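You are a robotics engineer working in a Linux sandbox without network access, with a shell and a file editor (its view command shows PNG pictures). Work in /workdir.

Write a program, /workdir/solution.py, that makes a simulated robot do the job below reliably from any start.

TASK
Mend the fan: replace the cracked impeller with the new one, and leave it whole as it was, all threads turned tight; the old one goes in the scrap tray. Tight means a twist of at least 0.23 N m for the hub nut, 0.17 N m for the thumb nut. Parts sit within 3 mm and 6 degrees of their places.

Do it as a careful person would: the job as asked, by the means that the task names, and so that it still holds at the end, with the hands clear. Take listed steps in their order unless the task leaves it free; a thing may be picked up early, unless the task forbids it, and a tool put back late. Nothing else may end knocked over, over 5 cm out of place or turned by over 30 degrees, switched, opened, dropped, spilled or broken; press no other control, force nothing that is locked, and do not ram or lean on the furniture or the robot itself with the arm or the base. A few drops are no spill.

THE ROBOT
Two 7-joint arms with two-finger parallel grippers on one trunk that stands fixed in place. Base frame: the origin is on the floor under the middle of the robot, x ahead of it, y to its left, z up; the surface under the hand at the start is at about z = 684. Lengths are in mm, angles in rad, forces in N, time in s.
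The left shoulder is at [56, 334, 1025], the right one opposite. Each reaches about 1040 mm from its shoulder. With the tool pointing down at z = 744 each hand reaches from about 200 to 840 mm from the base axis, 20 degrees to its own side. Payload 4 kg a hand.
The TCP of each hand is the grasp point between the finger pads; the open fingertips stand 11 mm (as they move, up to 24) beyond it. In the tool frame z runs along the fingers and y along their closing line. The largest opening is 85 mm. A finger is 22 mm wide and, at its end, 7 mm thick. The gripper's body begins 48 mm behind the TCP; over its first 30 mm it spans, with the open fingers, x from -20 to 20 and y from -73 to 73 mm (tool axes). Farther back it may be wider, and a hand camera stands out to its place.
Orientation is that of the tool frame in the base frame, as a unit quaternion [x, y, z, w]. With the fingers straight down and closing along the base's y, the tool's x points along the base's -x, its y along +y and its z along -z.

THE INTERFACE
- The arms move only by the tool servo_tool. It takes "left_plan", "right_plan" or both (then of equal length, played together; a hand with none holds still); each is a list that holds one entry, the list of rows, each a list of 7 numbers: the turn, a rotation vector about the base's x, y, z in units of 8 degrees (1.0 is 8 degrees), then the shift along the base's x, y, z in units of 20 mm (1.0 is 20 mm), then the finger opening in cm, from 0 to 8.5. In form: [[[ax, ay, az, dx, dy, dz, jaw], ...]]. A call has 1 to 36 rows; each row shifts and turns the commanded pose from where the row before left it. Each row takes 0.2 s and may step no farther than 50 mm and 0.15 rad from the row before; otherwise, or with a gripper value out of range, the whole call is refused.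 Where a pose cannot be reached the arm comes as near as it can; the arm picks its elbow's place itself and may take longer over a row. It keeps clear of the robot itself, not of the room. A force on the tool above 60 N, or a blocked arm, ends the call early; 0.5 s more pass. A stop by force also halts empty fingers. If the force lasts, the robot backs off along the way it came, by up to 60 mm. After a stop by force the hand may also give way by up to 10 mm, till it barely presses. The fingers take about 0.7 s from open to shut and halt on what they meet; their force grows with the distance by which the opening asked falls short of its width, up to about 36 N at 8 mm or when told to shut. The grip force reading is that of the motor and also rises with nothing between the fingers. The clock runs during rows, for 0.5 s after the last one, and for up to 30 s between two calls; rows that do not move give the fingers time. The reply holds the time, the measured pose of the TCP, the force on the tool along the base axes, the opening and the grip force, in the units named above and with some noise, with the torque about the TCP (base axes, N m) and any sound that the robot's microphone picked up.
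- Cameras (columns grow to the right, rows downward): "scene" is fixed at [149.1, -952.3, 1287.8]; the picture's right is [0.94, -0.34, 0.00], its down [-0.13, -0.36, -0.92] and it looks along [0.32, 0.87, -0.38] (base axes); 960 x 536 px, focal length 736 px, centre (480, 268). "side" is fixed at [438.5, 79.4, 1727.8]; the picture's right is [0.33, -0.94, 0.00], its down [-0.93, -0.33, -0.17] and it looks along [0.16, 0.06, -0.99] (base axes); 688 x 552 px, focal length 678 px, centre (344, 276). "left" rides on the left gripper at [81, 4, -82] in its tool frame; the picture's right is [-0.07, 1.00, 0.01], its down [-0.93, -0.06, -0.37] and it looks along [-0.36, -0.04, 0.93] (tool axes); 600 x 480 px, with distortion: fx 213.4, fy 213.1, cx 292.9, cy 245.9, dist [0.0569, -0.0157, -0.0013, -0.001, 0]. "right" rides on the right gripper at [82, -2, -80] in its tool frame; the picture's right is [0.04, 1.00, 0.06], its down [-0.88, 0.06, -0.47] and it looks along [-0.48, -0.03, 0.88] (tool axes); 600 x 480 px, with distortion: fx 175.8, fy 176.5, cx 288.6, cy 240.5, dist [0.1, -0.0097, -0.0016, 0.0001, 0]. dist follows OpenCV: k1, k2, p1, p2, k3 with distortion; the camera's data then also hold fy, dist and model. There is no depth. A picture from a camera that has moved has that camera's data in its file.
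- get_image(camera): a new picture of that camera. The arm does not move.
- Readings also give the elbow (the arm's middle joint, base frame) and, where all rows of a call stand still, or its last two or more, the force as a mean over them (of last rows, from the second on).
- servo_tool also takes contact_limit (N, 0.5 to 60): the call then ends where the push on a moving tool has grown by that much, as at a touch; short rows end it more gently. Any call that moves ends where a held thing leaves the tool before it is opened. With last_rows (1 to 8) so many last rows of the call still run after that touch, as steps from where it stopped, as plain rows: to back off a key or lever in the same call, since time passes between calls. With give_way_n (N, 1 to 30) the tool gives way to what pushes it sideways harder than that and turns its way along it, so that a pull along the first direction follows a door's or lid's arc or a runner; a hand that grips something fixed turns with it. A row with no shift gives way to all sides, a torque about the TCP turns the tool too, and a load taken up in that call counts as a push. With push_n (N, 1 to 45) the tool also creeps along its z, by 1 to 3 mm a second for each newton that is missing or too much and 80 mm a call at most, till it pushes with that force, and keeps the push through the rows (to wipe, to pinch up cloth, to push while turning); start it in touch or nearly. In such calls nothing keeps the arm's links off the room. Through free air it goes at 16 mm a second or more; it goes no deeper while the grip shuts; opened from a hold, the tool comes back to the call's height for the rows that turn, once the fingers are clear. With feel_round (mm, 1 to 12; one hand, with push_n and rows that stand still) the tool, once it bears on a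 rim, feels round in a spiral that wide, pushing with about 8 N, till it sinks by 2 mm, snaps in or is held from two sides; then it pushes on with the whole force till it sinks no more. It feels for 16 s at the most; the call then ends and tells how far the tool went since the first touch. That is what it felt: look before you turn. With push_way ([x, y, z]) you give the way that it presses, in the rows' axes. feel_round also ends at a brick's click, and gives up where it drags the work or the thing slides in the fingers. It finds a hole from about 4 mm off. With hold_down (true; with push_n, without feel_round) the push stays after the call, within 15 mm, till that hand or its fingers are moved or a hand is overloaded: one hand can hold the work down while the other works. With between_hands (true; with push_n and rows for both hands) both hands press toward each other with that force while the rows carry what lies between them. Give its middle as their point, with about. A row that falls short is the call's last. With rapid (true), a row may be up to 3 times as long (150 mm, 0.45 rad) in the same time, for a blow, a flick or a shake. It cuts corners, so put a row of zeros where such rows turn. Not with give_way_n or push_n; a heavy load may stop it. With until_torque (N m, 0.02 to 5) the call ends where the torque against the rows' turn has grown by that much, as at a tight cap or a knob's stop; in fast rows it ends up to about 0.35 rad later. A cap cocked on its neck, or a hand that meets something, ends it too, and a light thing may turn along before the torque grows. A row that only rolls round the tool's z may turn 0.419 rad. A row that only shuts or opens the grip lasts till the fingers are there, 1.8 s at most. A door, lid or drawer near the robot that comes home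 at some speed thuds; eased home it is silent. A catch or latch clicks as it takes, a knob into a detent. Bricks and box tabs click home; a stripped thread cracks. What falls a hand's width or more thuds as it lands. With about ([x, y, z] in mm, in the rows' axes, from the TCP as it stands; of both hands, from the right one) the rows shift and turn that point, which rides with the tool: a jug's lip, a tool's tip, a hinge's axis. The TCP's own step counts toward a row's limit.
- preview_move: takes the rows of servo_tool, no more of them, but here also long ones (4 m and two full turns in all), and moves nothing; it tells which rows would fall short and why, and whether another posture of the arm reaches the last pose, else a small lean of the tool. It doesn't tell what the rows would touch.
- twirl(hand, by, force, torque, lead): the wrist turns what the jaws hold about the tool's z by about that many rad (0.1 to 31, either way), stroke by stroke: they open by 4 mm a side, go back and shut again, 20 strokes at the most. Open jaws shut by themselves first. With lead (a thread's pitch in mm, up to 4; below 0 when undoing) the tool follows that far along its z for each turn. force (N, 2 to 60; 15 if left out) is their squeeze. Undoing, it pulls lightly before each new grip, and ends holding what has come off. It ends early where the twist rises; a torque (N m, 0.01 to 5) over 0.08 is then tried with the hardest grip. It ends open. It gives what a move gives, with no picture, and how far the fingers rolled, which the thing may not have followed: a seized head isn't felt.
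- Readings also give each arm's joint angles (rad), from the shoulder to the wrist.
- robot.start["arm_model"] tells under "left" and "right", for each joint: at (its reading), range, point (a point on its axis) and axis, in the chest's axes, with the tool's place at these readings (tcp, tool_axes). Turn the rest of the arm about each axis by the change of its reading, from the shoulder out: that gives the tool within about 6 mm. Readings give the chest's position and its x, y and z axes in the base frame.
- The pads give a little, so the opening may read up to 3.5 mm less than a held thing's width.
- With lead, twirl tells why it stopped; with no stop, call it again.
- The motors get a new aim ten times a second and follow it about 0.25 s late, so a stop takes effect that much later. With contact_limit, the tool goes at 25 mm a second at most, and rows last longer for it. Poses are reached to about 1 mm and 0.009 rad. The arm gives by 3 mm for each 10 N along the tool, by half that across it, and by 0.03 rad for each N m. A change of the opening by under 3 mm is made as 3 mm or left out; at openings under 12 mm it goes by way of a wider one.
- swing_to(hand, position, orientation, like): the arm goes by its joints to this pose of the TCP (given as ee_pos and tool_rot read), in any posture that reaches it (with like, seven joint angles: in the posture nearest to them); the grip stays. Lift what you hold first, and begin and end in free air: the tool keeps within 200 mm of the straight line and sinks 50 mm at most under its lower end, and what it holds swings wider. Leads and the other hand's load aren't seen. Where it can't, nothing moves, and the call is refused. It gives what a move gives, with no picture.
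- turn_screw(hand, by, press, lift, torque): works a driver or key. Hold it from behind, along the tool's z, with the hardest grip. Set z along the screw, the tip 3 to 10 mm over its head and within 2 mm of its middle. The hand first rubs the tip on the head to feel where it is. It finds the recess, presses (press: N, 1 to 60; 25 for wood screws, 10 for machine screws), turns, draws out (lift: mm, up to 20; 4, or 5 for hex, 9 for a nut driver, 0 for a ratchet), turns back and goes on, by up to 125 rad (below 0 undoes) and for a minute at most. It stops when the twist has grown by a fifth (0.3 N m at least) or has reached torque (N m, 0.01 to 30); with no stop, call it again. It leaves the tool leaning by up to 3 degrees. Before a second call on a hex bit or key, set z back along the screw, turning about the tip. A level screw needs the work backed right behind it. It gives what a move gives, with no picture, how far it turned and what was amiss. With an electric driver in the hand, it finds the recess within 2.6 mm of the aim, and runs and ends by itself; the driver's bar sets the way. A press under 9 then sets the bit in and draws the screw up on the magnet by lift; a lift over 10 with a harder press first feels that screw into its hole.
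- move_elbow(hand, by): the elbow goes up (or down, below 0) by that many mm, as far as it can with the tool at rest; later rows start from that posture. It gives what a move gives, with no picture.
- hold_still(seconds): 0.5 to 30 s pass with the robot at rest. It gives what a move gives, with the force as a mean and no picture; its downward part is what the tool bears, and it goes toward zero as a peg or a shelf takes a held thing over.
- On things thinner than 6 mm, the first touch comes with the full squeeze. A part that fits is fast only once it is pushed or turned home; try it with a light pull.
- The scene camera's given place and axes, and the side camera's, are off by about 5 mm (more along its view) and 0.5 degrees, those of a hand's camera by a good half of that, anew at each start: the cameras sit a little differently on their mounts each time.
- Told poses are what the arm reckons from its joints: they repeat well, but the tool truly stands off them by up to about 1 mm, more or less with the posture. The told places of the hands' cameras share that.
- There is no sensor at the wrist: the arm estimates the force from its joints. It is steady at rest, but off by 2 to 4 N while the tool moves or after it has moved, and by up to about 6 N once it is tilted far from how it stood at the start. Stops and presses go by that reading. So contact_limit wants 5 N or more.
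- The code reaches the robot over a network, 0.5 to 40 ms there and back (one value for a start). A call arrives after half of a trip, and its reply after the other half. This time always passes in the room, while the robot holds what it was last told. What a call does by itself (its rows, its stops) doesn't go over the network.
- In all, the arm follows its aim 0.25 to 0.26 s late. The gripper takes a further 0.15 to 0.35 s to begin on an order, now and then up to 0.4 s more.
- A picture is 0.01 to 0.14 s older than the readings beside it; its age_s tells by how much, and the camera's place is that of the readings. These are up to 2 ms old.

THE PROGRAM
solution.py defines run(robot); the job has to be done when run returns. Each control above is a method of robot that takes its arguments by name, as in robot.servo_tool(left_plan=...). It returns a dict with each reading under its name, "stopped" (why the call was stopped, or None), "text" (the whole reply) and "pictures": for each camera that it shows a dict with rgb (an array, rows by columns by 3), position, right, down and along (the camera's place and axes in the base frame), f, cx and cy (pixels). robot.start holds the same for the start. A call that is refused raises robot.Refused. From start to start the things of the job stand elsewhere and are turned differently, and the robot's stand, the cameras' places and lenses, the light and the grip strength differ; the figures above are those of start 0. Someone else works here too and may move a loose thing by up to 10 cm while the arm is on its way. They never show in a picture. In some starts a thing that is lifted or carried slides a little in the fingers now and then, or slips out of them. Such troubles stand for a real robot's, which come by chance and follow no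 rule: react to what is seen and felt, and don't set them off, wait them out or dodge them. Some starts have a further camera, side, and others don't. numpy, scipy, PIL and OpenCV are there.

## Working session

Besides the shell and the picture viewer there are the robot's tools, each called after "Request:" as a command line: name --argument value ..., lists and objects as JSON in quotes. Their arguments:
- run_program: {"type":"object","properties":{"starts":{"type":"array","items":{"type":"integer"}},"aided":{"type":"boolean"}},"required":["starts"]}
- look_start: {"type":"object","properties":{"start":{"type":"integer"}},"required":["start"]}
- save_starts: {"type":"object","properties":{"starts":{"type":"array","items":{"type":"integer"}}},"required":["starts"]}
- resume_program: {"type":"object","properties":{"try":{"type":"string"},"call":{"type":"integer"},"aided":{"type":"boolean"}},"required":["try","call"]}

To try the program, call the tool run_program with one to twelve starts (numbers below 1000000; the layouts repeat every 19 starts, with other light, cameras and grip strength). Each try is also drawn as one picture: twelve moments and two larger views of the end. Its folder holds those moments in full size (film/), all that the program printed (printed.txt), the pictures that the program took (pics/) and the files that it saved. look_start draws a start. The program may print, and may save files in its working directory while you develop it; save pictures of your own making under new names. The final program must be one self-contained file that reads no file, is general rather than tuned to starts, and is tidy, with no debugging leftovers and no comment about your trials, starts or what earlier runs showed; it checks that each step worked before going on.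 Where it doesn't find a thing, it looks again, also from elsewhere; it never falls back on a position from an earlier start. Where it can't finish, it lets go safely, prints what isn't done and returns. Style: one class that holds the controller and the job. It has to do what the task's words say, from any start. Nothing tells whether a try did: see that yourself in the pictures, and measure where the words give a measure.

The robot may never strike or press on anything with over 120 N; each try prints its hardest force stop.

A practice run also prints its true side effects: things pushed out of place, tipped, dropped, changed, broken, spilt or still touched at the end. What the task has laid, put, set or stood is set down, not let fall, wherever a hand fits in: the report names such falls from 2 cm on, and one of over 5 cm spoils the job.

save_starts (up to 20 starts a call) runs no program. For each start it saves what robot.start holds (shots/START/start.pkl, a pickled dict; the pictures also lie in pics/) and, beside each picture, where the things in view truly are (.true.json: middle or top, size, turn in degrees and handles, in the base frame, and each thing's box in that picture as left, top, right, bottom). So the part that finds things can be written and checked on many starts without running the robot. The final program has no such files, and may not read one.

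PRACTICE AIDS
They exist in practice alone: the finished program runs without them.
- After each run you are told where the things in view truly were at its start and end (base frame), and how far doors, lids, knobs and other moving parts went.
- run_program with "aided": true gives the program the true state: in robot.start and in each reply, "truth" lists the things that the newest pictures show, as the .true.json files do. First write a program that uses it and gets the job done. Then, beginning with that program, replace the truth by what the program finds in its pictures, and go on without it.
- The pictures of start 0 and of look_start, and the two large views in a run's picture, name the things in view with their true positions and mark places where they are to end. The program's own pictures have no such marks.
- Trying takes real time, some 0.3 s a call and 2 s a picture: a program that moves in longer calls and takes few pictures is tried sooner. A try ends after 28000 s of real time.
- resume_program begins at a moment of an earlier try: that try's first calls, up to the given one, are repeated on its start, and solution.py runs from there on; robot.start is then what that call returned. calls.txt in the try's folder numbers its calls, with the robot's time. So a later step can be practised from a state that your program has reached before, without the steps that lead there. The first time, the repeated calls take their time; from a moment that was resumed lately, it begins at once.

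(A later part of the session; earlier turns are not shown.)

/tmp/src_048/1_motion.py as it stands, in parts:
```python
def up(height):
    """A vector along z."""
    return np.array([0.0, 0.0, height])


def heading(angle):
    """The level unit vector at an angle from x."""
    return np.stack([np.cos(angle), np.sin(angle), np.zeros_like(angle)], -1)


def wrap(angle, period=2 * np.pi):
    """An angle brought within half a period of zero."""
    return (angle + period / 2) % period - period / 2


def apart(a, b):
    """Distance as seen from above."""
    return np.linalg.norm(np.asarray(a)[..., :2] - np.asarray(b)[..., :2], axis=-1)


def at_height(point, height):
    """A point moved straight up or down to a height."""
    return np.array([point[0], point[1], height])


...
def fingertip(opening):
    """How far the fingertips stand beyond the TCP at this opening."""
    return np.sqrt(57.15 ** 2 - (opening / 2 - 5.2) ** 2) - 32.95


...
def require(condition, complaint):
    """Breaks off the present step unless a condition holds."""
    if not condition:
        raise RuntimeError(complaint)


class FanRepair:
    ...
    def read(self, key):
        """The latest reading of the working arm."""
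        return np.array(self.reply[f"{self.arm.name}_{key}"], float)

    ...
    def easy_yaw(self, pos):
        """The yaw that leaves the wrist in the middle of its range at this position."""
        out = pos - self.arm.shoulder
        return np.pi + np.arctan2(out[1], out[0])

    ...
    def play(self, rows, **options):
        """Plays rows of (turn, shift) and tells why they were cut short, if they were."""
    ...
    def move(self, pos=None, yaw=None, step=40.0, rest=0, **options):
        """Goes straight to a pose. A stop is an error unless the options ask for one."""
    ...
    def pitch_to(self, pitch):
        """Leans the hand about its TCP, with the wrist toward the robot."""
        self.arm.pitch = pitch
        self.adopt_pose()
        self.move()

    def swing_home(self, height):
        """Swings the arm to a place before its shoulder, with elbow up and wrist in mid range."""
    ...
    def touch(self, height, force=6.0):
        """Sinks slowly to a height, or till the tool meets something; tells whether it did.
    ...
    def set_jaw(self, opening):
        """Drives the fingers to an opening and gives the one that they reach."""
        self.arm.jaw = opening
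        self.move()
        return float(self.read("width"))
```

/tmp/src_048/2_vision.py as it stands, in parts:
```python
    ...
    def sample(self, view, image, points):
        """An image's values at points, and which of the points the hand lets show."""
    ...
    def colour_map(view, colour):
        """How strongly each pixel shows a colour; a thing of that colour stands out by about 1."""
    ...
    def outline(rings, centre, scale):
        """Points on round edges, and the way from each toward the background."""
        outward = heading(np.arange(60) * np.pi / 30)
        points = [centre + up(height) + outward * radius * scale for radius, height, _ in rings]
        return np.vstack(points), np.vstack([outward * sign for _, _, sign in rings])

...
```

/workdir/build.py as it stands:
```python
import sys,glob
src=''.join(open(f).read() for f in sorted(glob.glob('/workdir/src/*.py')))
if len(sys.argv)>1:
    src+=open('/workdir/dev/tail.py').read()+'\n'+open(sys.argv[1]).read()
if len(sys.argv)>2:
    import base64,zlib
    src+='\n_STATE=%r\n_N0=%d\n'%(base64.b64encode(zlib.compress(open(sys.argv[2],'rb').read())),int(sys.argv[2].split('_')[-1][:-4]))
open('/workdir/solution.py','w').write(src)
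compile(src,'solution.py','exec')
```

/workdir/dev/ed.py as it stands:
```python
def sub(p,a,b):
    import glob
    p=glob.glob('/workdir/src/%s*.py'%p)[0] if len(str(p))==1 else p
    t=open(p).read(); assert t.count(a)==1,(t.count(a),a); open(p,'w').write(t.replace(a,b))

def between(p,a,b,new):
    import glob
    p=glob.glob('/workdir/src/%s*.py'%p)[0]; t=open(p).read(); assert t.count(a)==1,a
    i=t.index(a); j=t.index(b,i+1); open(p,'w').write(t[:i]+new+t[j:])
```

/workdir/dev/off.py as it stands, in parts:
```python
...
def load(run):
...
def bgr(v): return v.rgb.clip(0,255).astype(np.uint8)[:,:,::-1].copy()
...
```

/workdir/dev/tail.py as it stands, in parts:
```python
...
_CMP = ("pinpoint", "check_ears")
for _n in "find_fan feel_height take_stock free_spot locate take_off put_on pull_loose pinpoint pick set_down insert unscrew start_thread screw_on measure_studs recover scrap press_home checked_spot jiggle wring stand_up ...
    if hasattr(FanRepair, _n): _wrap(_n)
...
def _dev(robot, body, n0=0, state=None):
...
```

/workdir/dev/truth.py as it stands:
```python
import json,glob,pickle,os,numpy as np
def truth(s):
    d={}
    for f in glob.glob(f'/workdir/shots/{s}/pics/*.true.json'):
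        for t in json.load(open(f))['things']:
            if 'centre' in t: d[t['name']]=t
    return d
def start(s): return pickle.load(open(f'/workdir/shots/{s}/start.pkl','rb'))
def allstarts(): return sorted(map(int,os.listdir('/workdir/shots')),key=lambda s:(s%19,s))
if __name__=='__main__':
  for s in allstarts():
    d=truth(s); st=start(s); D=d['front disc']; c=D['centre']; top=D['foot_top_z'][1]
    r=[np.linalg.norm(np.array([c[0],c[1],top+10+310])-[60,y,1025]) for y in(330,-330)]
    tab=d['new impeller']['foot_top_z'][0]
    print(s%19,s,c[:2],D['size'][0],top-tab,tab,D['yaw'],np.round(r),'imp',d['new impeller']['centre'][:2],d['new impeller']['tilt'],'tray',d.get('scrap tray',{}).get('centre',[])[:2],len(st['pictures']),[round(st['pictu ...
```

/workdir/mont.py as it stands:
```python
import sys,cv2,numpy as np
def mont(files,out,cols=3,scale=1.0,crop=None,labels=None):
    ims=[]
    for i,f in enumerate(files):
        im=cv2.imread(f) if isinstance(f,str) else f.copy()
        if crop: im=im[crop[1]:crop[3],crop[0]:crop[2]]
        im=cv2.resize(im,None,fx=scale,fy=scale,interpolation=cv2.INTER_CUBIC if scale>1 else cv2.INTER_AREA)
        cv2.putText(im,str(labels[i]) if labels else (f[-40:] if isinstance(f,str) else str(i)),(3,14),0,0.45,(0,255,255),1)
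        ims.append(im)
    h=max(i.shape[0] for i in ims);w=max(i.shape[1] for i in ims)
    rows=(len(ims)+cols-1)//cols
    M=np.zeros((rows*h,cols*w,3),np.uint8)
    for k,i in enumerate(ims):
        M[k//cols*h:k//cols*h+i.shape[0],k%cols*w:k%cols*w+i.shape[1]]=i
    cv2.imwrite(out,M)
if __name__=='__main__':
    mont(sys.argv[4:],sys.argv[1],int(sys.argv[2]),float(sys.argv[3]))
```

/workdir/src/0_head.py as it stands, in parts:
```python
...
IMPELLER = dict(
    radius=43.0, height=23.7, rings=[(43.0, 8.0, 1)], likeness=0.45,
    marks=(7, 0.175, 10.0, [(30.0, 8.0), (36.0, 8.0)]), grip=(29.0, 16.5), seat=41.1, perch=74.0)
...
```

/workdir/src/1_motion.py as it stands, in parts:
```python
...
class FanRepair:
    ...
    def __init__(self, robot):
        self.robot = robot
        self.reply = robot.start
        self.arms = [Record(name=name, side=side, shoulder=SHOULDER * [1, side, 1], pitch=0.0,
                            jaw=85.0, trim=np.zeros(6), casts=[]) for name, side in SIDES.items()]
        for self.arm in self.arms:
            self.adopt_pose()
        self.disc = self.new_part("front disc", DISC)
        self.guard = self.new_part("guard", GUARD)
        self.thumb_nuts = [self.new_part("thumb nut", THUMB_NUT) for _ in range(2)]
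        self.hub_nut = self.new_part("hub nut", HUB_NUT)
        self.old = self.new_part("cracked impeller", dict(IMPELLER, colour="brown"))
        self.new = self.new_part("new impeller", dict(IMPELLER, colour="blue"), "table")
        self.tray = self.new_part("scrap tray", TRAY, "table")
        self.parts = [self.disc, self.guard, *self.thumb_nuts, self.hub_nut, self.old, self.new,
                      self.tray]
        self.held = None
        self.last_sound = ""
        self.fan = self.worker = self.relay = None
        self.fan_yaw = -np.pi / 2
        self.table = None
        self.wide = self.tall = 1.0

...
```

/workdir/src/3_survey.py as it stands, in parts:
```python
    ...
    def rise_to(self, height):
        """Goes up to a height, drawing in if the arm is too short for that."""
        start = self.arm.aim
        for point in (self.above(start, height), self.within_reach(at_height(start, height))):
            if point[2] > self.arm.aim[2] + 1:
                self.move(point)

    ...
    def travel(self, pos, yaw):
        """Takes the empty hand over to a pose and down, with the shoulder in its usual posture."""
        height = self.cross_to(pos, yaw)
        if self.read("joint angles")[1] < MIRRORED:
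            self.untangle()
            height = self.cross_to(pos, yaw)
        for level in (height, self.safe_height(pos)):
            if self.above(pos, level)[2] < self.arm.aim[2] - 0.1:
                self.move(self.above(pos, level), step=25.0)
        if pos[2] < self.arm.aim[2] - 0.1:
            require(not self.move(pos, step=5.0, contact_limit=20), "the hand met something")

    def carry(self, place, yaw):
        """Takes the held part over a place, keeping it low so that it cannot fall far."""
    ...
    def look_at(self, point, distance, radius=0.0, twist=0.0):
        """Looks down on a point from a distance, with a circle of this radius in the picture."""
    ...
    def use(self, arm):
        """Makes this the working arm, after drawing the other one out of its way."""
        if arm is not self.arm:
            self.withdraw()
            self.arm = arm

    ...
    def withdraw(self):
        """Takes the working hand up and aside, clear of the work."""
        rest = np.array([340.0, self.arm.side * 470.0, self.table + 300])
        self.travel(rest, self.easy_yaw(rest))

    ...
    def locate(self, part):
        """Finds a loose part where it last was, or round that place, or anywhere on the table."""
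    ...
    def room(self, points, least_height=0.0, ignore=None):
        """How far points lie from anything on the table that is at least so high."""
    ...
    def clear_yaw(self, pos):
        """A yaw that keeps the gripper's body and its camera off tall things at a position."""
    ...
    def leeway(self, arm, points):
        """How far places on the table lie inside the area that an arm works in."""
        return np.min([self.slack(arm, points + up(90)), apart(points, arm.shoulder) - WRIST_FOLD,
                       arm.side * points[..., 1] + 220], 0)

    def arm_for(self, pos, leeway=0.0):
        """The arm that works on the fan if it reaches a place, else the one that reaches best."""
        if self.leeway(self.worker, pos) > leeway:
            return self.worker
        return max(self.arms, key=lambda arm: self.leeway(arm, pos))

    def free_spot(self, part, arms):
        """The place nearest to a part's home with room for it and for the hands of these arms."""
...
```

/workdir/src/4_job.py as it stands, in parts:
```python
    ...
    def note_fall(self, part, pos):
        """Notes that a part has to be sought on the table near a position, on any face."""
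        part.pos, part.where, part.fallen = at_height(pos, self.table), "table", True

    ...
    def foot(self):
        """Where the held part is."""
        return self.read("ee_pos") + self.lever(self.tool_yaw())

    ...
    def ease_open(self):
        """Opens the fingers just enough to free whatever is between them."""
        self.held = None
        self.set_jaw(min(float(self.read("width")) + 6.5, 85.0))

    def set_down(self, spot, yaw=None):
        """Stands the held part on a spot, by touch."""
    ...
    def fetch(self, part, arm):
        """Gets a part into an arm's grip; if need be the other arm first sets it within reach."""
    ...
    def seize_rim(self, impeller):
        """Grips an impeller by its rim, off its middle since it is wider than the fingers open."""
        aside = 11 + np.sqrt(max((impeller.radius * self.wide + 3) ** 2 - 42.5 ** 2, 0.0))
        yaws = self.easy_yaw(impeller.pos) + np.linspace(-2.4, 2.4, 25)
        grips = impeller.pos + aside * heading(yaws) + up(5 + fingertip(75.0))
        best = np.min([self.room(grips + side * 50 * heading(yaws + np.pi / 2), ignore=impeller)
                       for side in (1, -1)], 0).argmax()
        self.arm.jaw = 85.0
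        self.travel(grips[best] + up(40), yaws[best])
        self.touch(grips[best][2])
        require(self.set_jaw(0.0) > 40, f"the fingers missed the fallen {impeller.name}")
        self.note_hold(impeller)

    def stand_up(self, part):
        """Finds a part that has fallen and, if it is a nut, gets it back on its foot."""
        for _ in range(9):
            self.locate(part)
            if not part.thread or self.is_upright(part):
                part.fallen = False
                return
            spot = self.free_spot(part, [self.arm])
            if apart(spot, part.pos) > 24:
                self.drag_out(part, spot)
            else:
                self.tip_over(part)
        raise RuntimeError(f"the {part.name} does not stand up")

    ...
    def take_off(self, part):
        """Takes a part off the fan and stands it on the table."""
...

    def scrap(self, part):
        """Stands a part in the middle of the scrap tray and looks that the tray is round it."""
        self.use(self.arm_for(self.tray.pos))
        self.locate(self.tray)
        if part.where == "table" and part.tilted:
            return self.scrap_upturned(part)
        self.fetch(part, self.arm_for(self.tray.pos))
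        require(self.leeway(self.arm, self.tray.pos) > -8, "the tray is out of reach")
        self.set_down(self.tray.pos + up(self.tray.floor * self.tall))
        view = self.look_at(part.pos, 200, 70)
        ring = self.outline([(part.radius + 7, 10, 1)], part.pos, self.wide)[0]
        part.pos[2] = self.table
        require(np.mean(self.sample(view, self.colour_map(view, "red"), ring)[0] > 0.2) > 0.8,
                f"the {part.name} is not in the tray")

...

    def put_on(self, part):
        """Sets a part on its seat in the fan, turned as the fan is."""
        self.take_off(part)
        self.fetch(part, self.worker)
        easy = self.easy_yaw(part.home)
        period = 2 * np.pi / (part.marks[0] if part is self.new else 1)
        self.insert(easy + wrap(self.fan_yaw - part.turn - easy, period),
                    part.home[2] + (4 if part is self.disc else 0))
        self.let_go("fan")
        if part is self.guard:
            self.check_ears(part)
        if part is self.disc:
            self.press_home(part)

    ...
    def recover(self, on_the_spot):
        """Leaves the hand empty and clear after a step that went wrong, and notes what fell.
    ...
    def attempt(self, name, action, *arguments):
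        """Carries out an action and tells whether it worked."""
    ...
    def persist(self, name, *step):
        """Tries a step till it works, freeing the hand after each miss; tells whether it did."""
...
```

```bash
cd /workdir && cat dev/off.py; d=$(ls -d runs/050_*); grep -B1 "vote red \[ 4[45]" $d/log.txt | grep -v "^--" | sed 's/  */ /g' | cut -c1-50 | head -12; grep -h -A6 "> pinpoint \[scrap" runs/04[678]*/log.txt | grep "vote red" | awk '{print $NF}' | sort -n | tr '\n' ' '
```

```text
"""offline access to recorded views"""
import sys,glob,pickle,time,os; sys.path.insert(0,'/workdir/dev'); sys.path.insert(0,'/workdir')
from truth import truth,start
from mont import mont
exec(''.join(open(f).read() for f in sorted(glob.glob('/workdir/src/*.py'))))
np.set_printoptions(suppress=True,precision=2,linewidth=200)
def load(run):
    J=FanRepair(Record(start=start(0))); f=open(f'/workdir/runs/{run}/views.pkl','rb'); D={}
    while True:
        try: o=pickle.load(f)
        except Exception: break
        if isinstance(o,dict):
            fs=[x for x in sorted(glob.glob(f'/workdir/runs/{run}/pics/*.png')) if '/000_' not in x]
            for (n,d),x in zip(o.items(),fs): d['rgb']=cv2.imread(x)[:,:,::-1]; D[n]=d
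        else:
            o[1]['rgb']=cv2.imdecode(np.frombuffer(o[1]['png'],np.uint8),1); D[o[0]]=o[1]
    V={}
    for n,d in D.items():
        h=d['hand']; J.arm=[a for a in J.arms if a.name==h][0]
        J.reply={h+'_width':d['jaw'],h+'_ee_pos':d['tcp'],h+'_tool_rot':Rotation.from_matrix(d['tool']).as_quat()}
        V[n]=J.new_view(dict(d['lens'],rgb=d['rgb'])); V[n].d=d; V[n].n=n; J.arm.trim=d['trim']
    J.table,J.wide,J.tall=d['table'],d['wide'],d['tall']
    return J,V
def bgr(v): return v.rgb.clip(0,255).astype(np.uint8)[:,:,::-1].copy()
def dots(im,px,col=(0,0,255),k=1):
    for p in px.reshape(-1,2): cv2.circle(im,tuple(np.round(((p+.5)*k-.5)*16).astype(int).tolist()),16,col,-1,cv2.LINE_AA,4)
    return im
def ortho(J,v,c,half,cell):
    u=J.pixels(v,grid(c,half,cell)).astype(np.float32)
    return cv2.remap(bgr(v),u[...,0],u[...,1],cv2.INTER_CUBIC)
 vote blue [578.2 213.2 690. ] 0.58
 vote red [ 454. -136.5 690. ] 0.87
 #312 PIC
 vote red [ 454. -136.5 690. ] 0.87
 vote blue [578.2 213.2 690. ] 0.63
 vote red [ 454. -136.5 690. ] 0.86
 vote blue [578.2 213.2 690. ] 0.58
 vote red [ 454. -136.5 690. ] 0.87
 #337 PIC
 vote red [ 454. -136.5 690. ] 0.87
 vote blue [578.2 213.2 690. ] 0.62
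 vote red [ 454. -136.5 690. ] 0.86
0.77 0.80 0.81 0.82 0.83 0.83 0.84 0.85 0.85 0.86 0.87 0.87 0.87 0.87 0.87 0.87 0.87 0.87 0.88 0.88 0.88 0.88 0.88 0.89 0.89 0.89 0.89 0.90 0.90 0.90 0.91 0.91 0.91 0.91 0.91 0.91 0.91 0.91 0.91 0.92 0.93 
```

```bash
cd /workdir && cp /tmp/src_048/0_head.py /tmp/src_048/3_survey.py src/ && cat > /tmp/e.py <<'EOF'
exec(open('/workdir/dev/ed.py').read())
between(4, '    def scrap(self', '    def put_on(self', '''    def lies_in_tray(self, part):
        """Looks whether the red of the tray shows all round a part."""
        view = self.look_at(part.pos, 200, 70)
        ring = self.outline([(part.radius + 7, 13, 1)], part.pos, self.wide)[0]
        return np.mean(self.sample(view, self.colour_map(view, "red"), ring)[0] > 0.2) > 0.8

    def scrap(self, part):
        """Lays a part in the middle of the scrap tray; by its rim if it has fallen on its boss."""
        if part.where == "table" and self.lies_in_tray(part):
            return
        self.use(self.arm_for(self.tray.pos))
        self.locate(self.tray)
        upturned = part.where == "table" and part.tilted
        if upturned:
            self.seize_rim(part)
        else:
            self.fetch(part, self.arm_for(self.tray.pos))
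        require(self.leeway(self.arm, self.tray.pos) > -8, "the tray is out of reach")
        if upturned:
            self.lay_down(self.tray.pos)
        else:
            self.set_down(self.tray.pos + up(self.tray.floor * self.tall))
            part.pos[2] = self.table
        require(self.lies_in_tray(part), f"the {part.name} is not in the tray")

''')
sub(4, '''        aside = 11 + np''', '''        self.locate(impeller)
        aside = 11 + np''')
sub(4, '''    def stand_up(self, part):''', '''    def lay_down(self, spot):
        """Lays an impeller that is held by its rim on a spot, and sees where it comes to lie."""
        impeller = self.held
        self.carry(spot, self.clear_yaw(spot))
        self.touch(self.table - impeller.offset[2])
        impeller.pos = at_height(self.foot(), self.table)
        self.ease_open()
        self.rise_to(self.arm.aim[2] + 30)
        self.locate(impeller)

    def stand_up(self, part):''')
sub('/workdir/dev/tail.py', 'seize_rim"', 'seize_rim lies_in_tray"')
EOF
python3 /tmp/e.py; awk 'length>100{print FILENAME": "FNR}' src/*.py
python3 - <<'EOF'
exec(open('/workdir/dev/off.py').read())
for run,c in (('049_start206',[455,-143,690.]),('050_start206',[448.5,-130,690.])):
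    J,V=load(run); c=np.array(c); out=[]
    for n,v in V.items():
        if n>355 and apart(v.eye,c)<30:
            ring=J.outline([(50,13,1)],c,J.wide)[0]
            out.append((n,int(v.eye[2]-690),round(float(np.mean(J.sample(v,J.colour_map(v,'red'),ring)[0]>0.2)),2)))
    print(out[:9])
EOF
cat > dev/x_res.py <<'EOF'
def run(robot):
    def body(J):
        J.take_off(J.old); J.old.tilted = True
        print(J.persist("scrap", J.scrap, J.old))
    _dev(robot, body, _N0, _STATE)
EOF
python3 build.py dev/x_res.py runs/047_start192/state_280.pkl
```

```text
[(358, 281, 1.0), (361, 247, 1.0), (364, 281, 1.0), (386, 279, 1.0), (410, 280, 1.0), (413, 246, 1.0), (416, 280, 1.0), (438, 279, 1.0), (462, 279, 1.0)]
[(360, 280, 1.0), (363, 246, 1.0), (366, 279, 1.0), (369, 195, 1.0), (372, 279, 1.0), (375, 194, 1.0), (381, 194, 1.0), (387, 194, 1.0), (393, 194, 1.0)]
```

Request:
resume_program --try "047_start192" --call 280 --aided true

```text
start 192: the program ran to its end; ended at 911 s after 281 calls; force stops 1, the hardest at 60 N; side effects: none; picture: runs/051_start192/film.png
truly, at the start (base frame, mm): new impeller middle [421.0, -267.0, 839.0], turned 73.0 degrees; finger guard middle [537.0, 30.0, 914.0], turned -87.0 degrees; thumb nut middle [533.0, 103.0, 905.0], turned -87.0 degrees; thumb nut middle [540.0, -44.0, 905.0], turned -87.0 degrees; front disc middle [537.0, 30.0, 920.0], turned -87.0 degrees; cracked impeller middle [538.0, 30.0, 884.0], turned -87.0 degrees; scrap tray top [469.0, 262.0, 830.0], turned 131.0 degrees; scrap tray middle [469.0, 262.0, 841.0], turned 131.0 degrees
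truly, at the end (base frame, mm): new impeller middle [421.0, -267.0, 839.0], turned 73.0 degrees; finger guard middle [683.0, 241.0, 846.0], turned -40.0 degrees; hub nut middle [312.0, 104.0, 834.0], turned 64.0 degrees; thumb nut middle [369.0, 124.0, 834.0], turned 30.0 degrees; thumb nut middle [488.0, -164.0, 834.0], turned 63.0 degrees; front disc middle [325.0, -132.0, 868.0], turned -115.0 degrees; cracked impeller middle [391.0, 397.0, 839.0], turned 27.0 degrees; scrap tray top [469.0, 262.0, 830.0], turned 131.0 degrees; scrap tray middle [469.0, 262.0, 841.0], turned 131.0 degrees
Trouble when trying to scrap: the left arm was stopped: stopped in row 2 (left hand): the held thing left the tool; the commanded pose is now the measured one
Trouble when trying to scrap: the fingers missed the fallen cracked impeller
Trouble when trying to scrap: the left arm was stopped: stopped in row 1 (left hand): the force on the tool passed its limit at 60 N (the readings are from after the stop); the commanded pose is now the measured one
Trouble when trying to scrap: the left arm was stopped: stopped in row 1 (left hand): the held thing left the tool; the commanded pose is now the measured one
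Trouble when trying to scrap: the fingers missed the fallen cracked impeller
Trouble when trying to scrap: the cracked impeller is nowhere to be seen
False
```

```bash
cd /workdir && cat > /tmp/e.py <<'EOF'
exec(open('/workdir/dev/ed.py').read())
between(4, '    def seize_rim(self', '        best = np.min([self.room(grips', '''    def seize_rim(self, impeller):
        """Grips an impeller by the outer corners of two blades, as it is too wide to span."""
        self.locate(impeller)
        count, angle = impeller.marks[:2]
        easy, period = self.easy_yaw(impeller.pos), 2 * np.pi / count
        gap = easy + wrap(impeller.yaw + angle + period / 2 - easy, period)
        yaws = gap + np.arange(-2, 3) * period
        aside = 11 + 0.55 * impeller.radius * self.wide
        grips = impeller.pos + aside * heading(yaws) + up(fingertip(0.0) - 1)
''')
EOF
python3 /tmp/e.py; awk 'length>100{print FILENAME": "FNR}' src/*.py
cat > dev/x_res.py <<'EOF'
def run(robot):
    def body(J):
        J.take_off(J.old)
        for k in range(6):
            if not J.attempt("pick", J.pick, J.old): break
            J.old.fallen = True; spot = J.free_spot(J.old, [J.arm]); J.old.fallen = False
            J.carry(spot, J.easy_yaw(spot)); J.move(at_height(J.arm.aim, J.table + 125))
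            with suppress(RuntimeError): J.pitch_to(1.2)
            J.arm.pitch = 1.2
            with suppress(RuntimeError): J.play([(0.1 * heading(J.arm.yaw + np.pi / 2), up(4))] * 4)
            J.ease_open(); J.set_jaw(70.0); J.note_fall(J.old, spot); J.swing_home(J.table + 275)
        J.recover(False)
        print(J.persist("scrap", J.scrap, J.old))
    _dev(robot, body, _N0, _STATE)
EOF
python3 build.py dev/x_res.py runs/047_start192/state_280.pkl
```

```text
(no output)
```

Request:
resume_program --try "047_start192" --call 280 --aided true

```text
start 192: the program ran to its end; ended at 1283 s after 557 calls; force stops 0; side effects: fan cracked was dropped, not set down; picture: runs/052_start192/film.png
truly, at the start (base frame, mm): new impeller middle [421.0, -267.0, 839.0], turned 73.0 degrees; finger guard middle [537.0, 30.0, 914.0], turned -87.0 degrees; thumb nut middle [533.0, 103.0, 905.0], turned -87.0 degrees; thumb nut middle [540.0, -44.0, 905.0], turned -87.0 degrees; front disc middle [537.0, 30.0, 920.0], turned -87.0 degrees; cracked impeller middle [538.0, 30.0, 884.0], turned -87.0 degrees; scrap tray top [469.0, 262.0, 830.0], turned 131.0 degrees; scrap tray middle [469.0, 262.0, 841.0], turned 131.0 degrees
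truly, at the end (base frame, mm): 
Trouble when trying to scrap: the cracked impeller is nowhere to be seen
Trouble when trying to scrap: the cracked impeller is nowhere to be seen
Trouble when trying to scrap: the cracked impeller is nowhere to be seen
Trouble when trying to scrap: the cracked impeller is nowhere to be seen
Trouble when trying to scrap: the cracked impeller is nowhere to be seen
Trouble when trying to scrap: the cracked impeller is nowhere to be seen
False
```

```bash
cd /workdir && d=$(ls -d runs/052_*); n=$(grep -n "> seize" $d/log.txt | head -1 | cut -d: -f1); tail -n +$((n-1)) $d/log.txt | grep -v "vote\|look_round\|pinp\|PIC" | sed 's/  */ /g; s/j7.*j123 \[[^]]*\]//; s/servo //; s/contact_limit/cl/' | cut -c1-110 | sed -n 7,28p
```

```text
tail: invalid number of lines: ‘+-1’
```

```bash
cd /workdir && d=$(ls -d runs/052_*); grep "!! pick\|HELD" $d/log.txt | tail -3 | cut -c1-120; grep "vote brown" $d/log.txt | sed 's/  */ /g' | sort -k7 -r | awk '{print $NF, $0}' | sort -rn | head -5; python3 - <<'EOF'
exec(open('/workdir/dev/off.py').read())
J,V=load('052_start192'); ks=sorted(V)[3:9]; print(ks)
cv2.imwrite('/tmp/a.png',cv2.resize(np.vstack([np.hstack([bgr(V[k])[:360] for k in ks[i:i+3]]) for i in (0,3)]),None,fx=.55,fy=.55,interpolation=cv2.INTER_AREA))
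EOF
```

```text
          HELD cracked impeller [1.4 0.1 0.3] tilt 0 yaw -86.0
          HELD cracked impeller [1.3 0.1 0.4] tilt 0 yaw -86.0
          HELD cracked impeller [1.  0.  0.8] tilt 0 yaw -86.0
0.72  vote brown [727. 515.5 825.9] 0.72
0.72  vote brown [727. 515.5 825.9] 0.72
0.72  vote brown [727. 515.5 825.9] 0.72
0.72  vote brown [727. 515.5 825.9] 0.72
0.72  vote brown [727. 515.5 825.9] 0.72
[326, 329, 332, 335, 352, 355]
```

View /tmp/a.png

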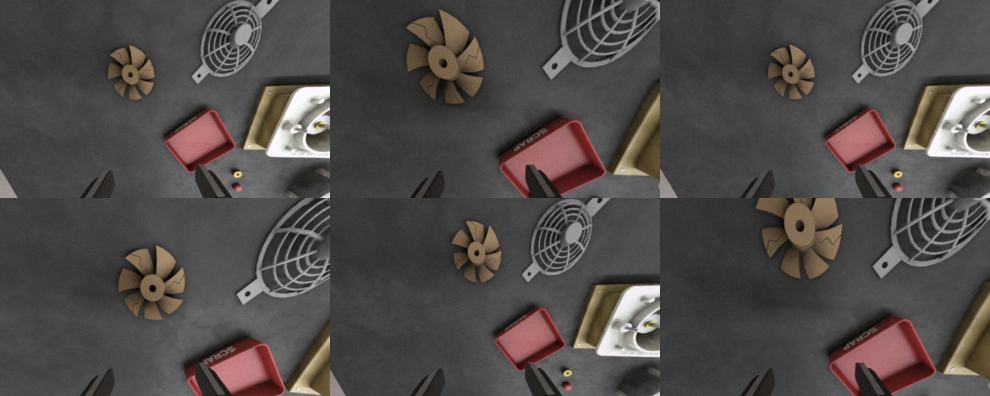

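```bash
cd /workdir && d=$(ls -d runs/052_*); n=$(grep -n "!! locate" $d/log.txt | head -1 | cut -d: -f1); head -n $n $d/log.txt | grep "vote brown\|CMP crack\|> pick\|> stand" | sed 's/  */ /g' | cut -c1-90 | tail -n 28 | head -n 16; head -n $n $d/log.txt | grep "> stand_up"; python3 - <<'EOF'
exec(open('/workdir/dev/off.py').read())
import re
J,V=load('052_start192'); n0=int(re.search(r'> stand_up.*#(\d+)',open('/workdir/runs/052_start192/log.txt').read()).group(1))
ks=[k for k in sorted(V) if k>n0][:3]; print([(t['centre'],t['tilt']) for k in ks for t in V[k].d['truth'] if 'crack' in t['name']])
cv2.imwrite('/tmp/a.png',cv2.resize(np.hstack([bgr(V[k])[:360] for k in ks]),None,fx=.55,fy=.55,interpolation=cv2.INTER_AREA))
EOF
```

```text
 CMP cracked impeller [647.7 384.2 825.9] err [-0.3 -0.8 -0.1] yaw -37.3 -37.0 tilt 0
> pick [cracked impeller] #406
 vote brown [613. 388. 825.9] 0.67
 CMP cracked impeller [612.4 387.6 825.9] err [-0.6 0.6 -0.1] yaw -13.2 -64.0 tilt 0
> pick [cracked impeller] #432
 vote brown [587.5 391. 825.9] 0.16
 CMP cracked impeller [592. 388. 825.9] err [-45. -1. -0.1] yaw -13.2 -87.0 tilt 0
 vote brown [637. 389.5 825.9] 0.71
 vote brown [637. 389.5 825.9] 0.67
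 CMP cracked impeller [636.2 388.7 825.9] err [-0.8 -0.3 -0.1] yaw -35.4 -87.0 tilt 0
> stand_up [cracked impeller] #465
 vote brown [590.5 412. 825.9] 0.01
 vote brown [716.5 451. 825.9] 0.17
 vote brown [727. 515.5 825.9] 0.70
 vote brown [725.5 515.5 825.9] 0.40
 vote brown [578.5 307. 825.9] 0.03
> stand_up [cracked impeller]  #465
[]
```

View /tmp/a.png

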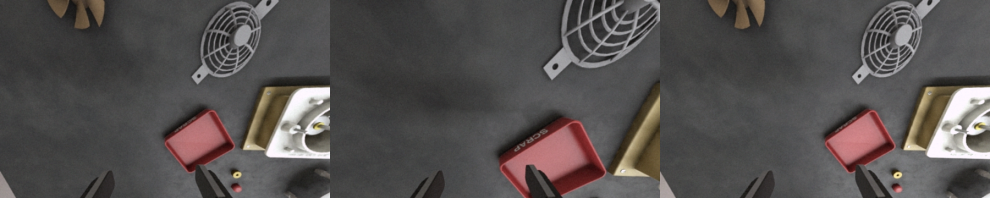

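```bash
cd /workdir && cat > /tmp/e.py <<'EOF'
exec(open('/workdir/dev/ed.py').read())
sub(1, 'dict(IMPELLER, colour="brown"))', 'dict(IMPELLER, colour="brown", likeness=0.3))')
EOF
python3 /tmp/e.py; awk 'length>100{print FILENAME": "FNR}' src/*.py; cp dev/x_res.py dev/x_flip.py
cat > dev/x_res.py <<'EOF'
def run(robot):
    def body(J):
        J.old.likeness = 0.3
        print(J.persist("scrap", J.scrap, J.old)); J.withdraw()
    _dev(robot, body, _N0, _STATE)
EOF
python3 build.py dev/x_res.py runs/052_start192/state_465.pkl
```

```text
(no output)
```

Request:
resume_program --try "052_start192" --call 465 --aided true

```text
start 192: the program ran to its end; ended at 949 s after 81 calls; force stops 0; side effects: none; picture: runs/053_start192/film.png
truly, at the start (base frame, mm): new impeller middle [421.0, -267.0, 839.0], turned 73.0 degrees; finger guard middle [537.0, 30.0, 914.0], turned -87.0 degrees; thumb nut middle [533.0, 103.0, 905.0], turned -87.0 degrees; thumb nut middle [540.0, -44.0, 905.0], turned -87.0 degrees; front disc middle [537.0, 30.0, 920.0], turned -87.0 degrees; cracked impeller middle [538.0, 30.0, 884.0], turned -87.0 degrees; scrap tray top [469.0, 262.0, 830.0], turned 131.0 degrees; scrap tray middle [469.0, 262.0, 841.0], turned 131.0 degrees
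truly, at the end (base frame, mm): new impeller middle [421.0, -267.0, 839.0], turned 73.0 degrees; finger guard middle [683.0, 241.0, 846.0], turned -40.0 degrees; hub nut middle [312.0, 104.0, 834.0], turned 64.0 degrees; thumb nut middle [369.0, 124.0, 834.0], turned 30.0 degrees; thumb nut middle [488.0, -164.0, 834.0], turned 63.0 degrees; front disc middle [325.0, -132.0, 868.0], turned -115.0 degrees; cracked impeller middle [459.0, 265.0, 843.0], turned 12.0 degrees; scrap tray top [469.0, 262.0, 830.0], turned 131.0 degrees; scrap tray middle [469.0, 262.0, 841.0], turned 131.0 degrees
Trouble when trying to scrap: the fingers landed on top of the cracked impeller
True
```

```bash
cd /workdir && d=$(ls -d runs/053_*); grep "CMP crack\|HELD\|seize\|< lies" $d/log.txt | sed 's/  */ /g' | cut -c1-100 | head -24
```

```text
< lies_in_tray False
< lies_in_tray False
> seize_rim [cracked impeller] #518
 CMP cracked impeller [724. 515.7 825.9] err [ 0. -0.3 -0.1] yaw -27.9 144.0 tilt 180
 HELD cracked impeller [-0.4 1. -0. ] tilt 180 yaw 144.0
 HELD cracked impeller [ 1.2 0.8 -0. ] tilt 179 yaw 50.0
 HELD cracked impeller [ 0.9 0.4 -0.2] tilt 180 yaw 50.0
 HELD cracked impeller [ 0.7 0.9 -1. ] tilt 179 yaw 50.0
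 HELD cracked impeller [ 1.2 1.1 -0.6] tilt 179 yaw 50.0
 HELD cracked impeller [ 1.2 1.2 -0.4] tilt 179 yaw 50.0
 CMP cracked impeller [458.9 267.6 825.9] err [-0.1 2.6 -4.1] yaw -4.1 12.0 tilt 180
< lies_in_tray True
```

```bash
cd /workdir && python3 build.py && wc -l solution.py && awk 'length>100' solution.py | head && python3 -m py_compile solution.py && grep -n "open(\|pickle\|truth\|imwrite" solution.py | head; cat build.py
```

```text
1440 solution.py
1002:    def ease_open(self):
1153:        self.ease_open()
1389:        self.ease_open()
import sys,glob
src=''.join(open(f).read() for f in sorted(glob.glob('/workdir/src/*.py')))
if len(sys.argv)>1:
    src+=open('/workdir/dev/tail.py').read()+'\n'+open(sys.argv[1]).read()
if len(sys.argv)>2:
    import base64,zlib
    src+='\n_STATE=%r\n_N0=%d\n'%(base64.b64encode(zlib.compress(open(sys.argv[2],'rb').read())),int(sys.argv[2].split('_')[-1][:-4]))
open('/workdir/solution.py','w').write(src)
compile(src,'solution.py','exec')
```

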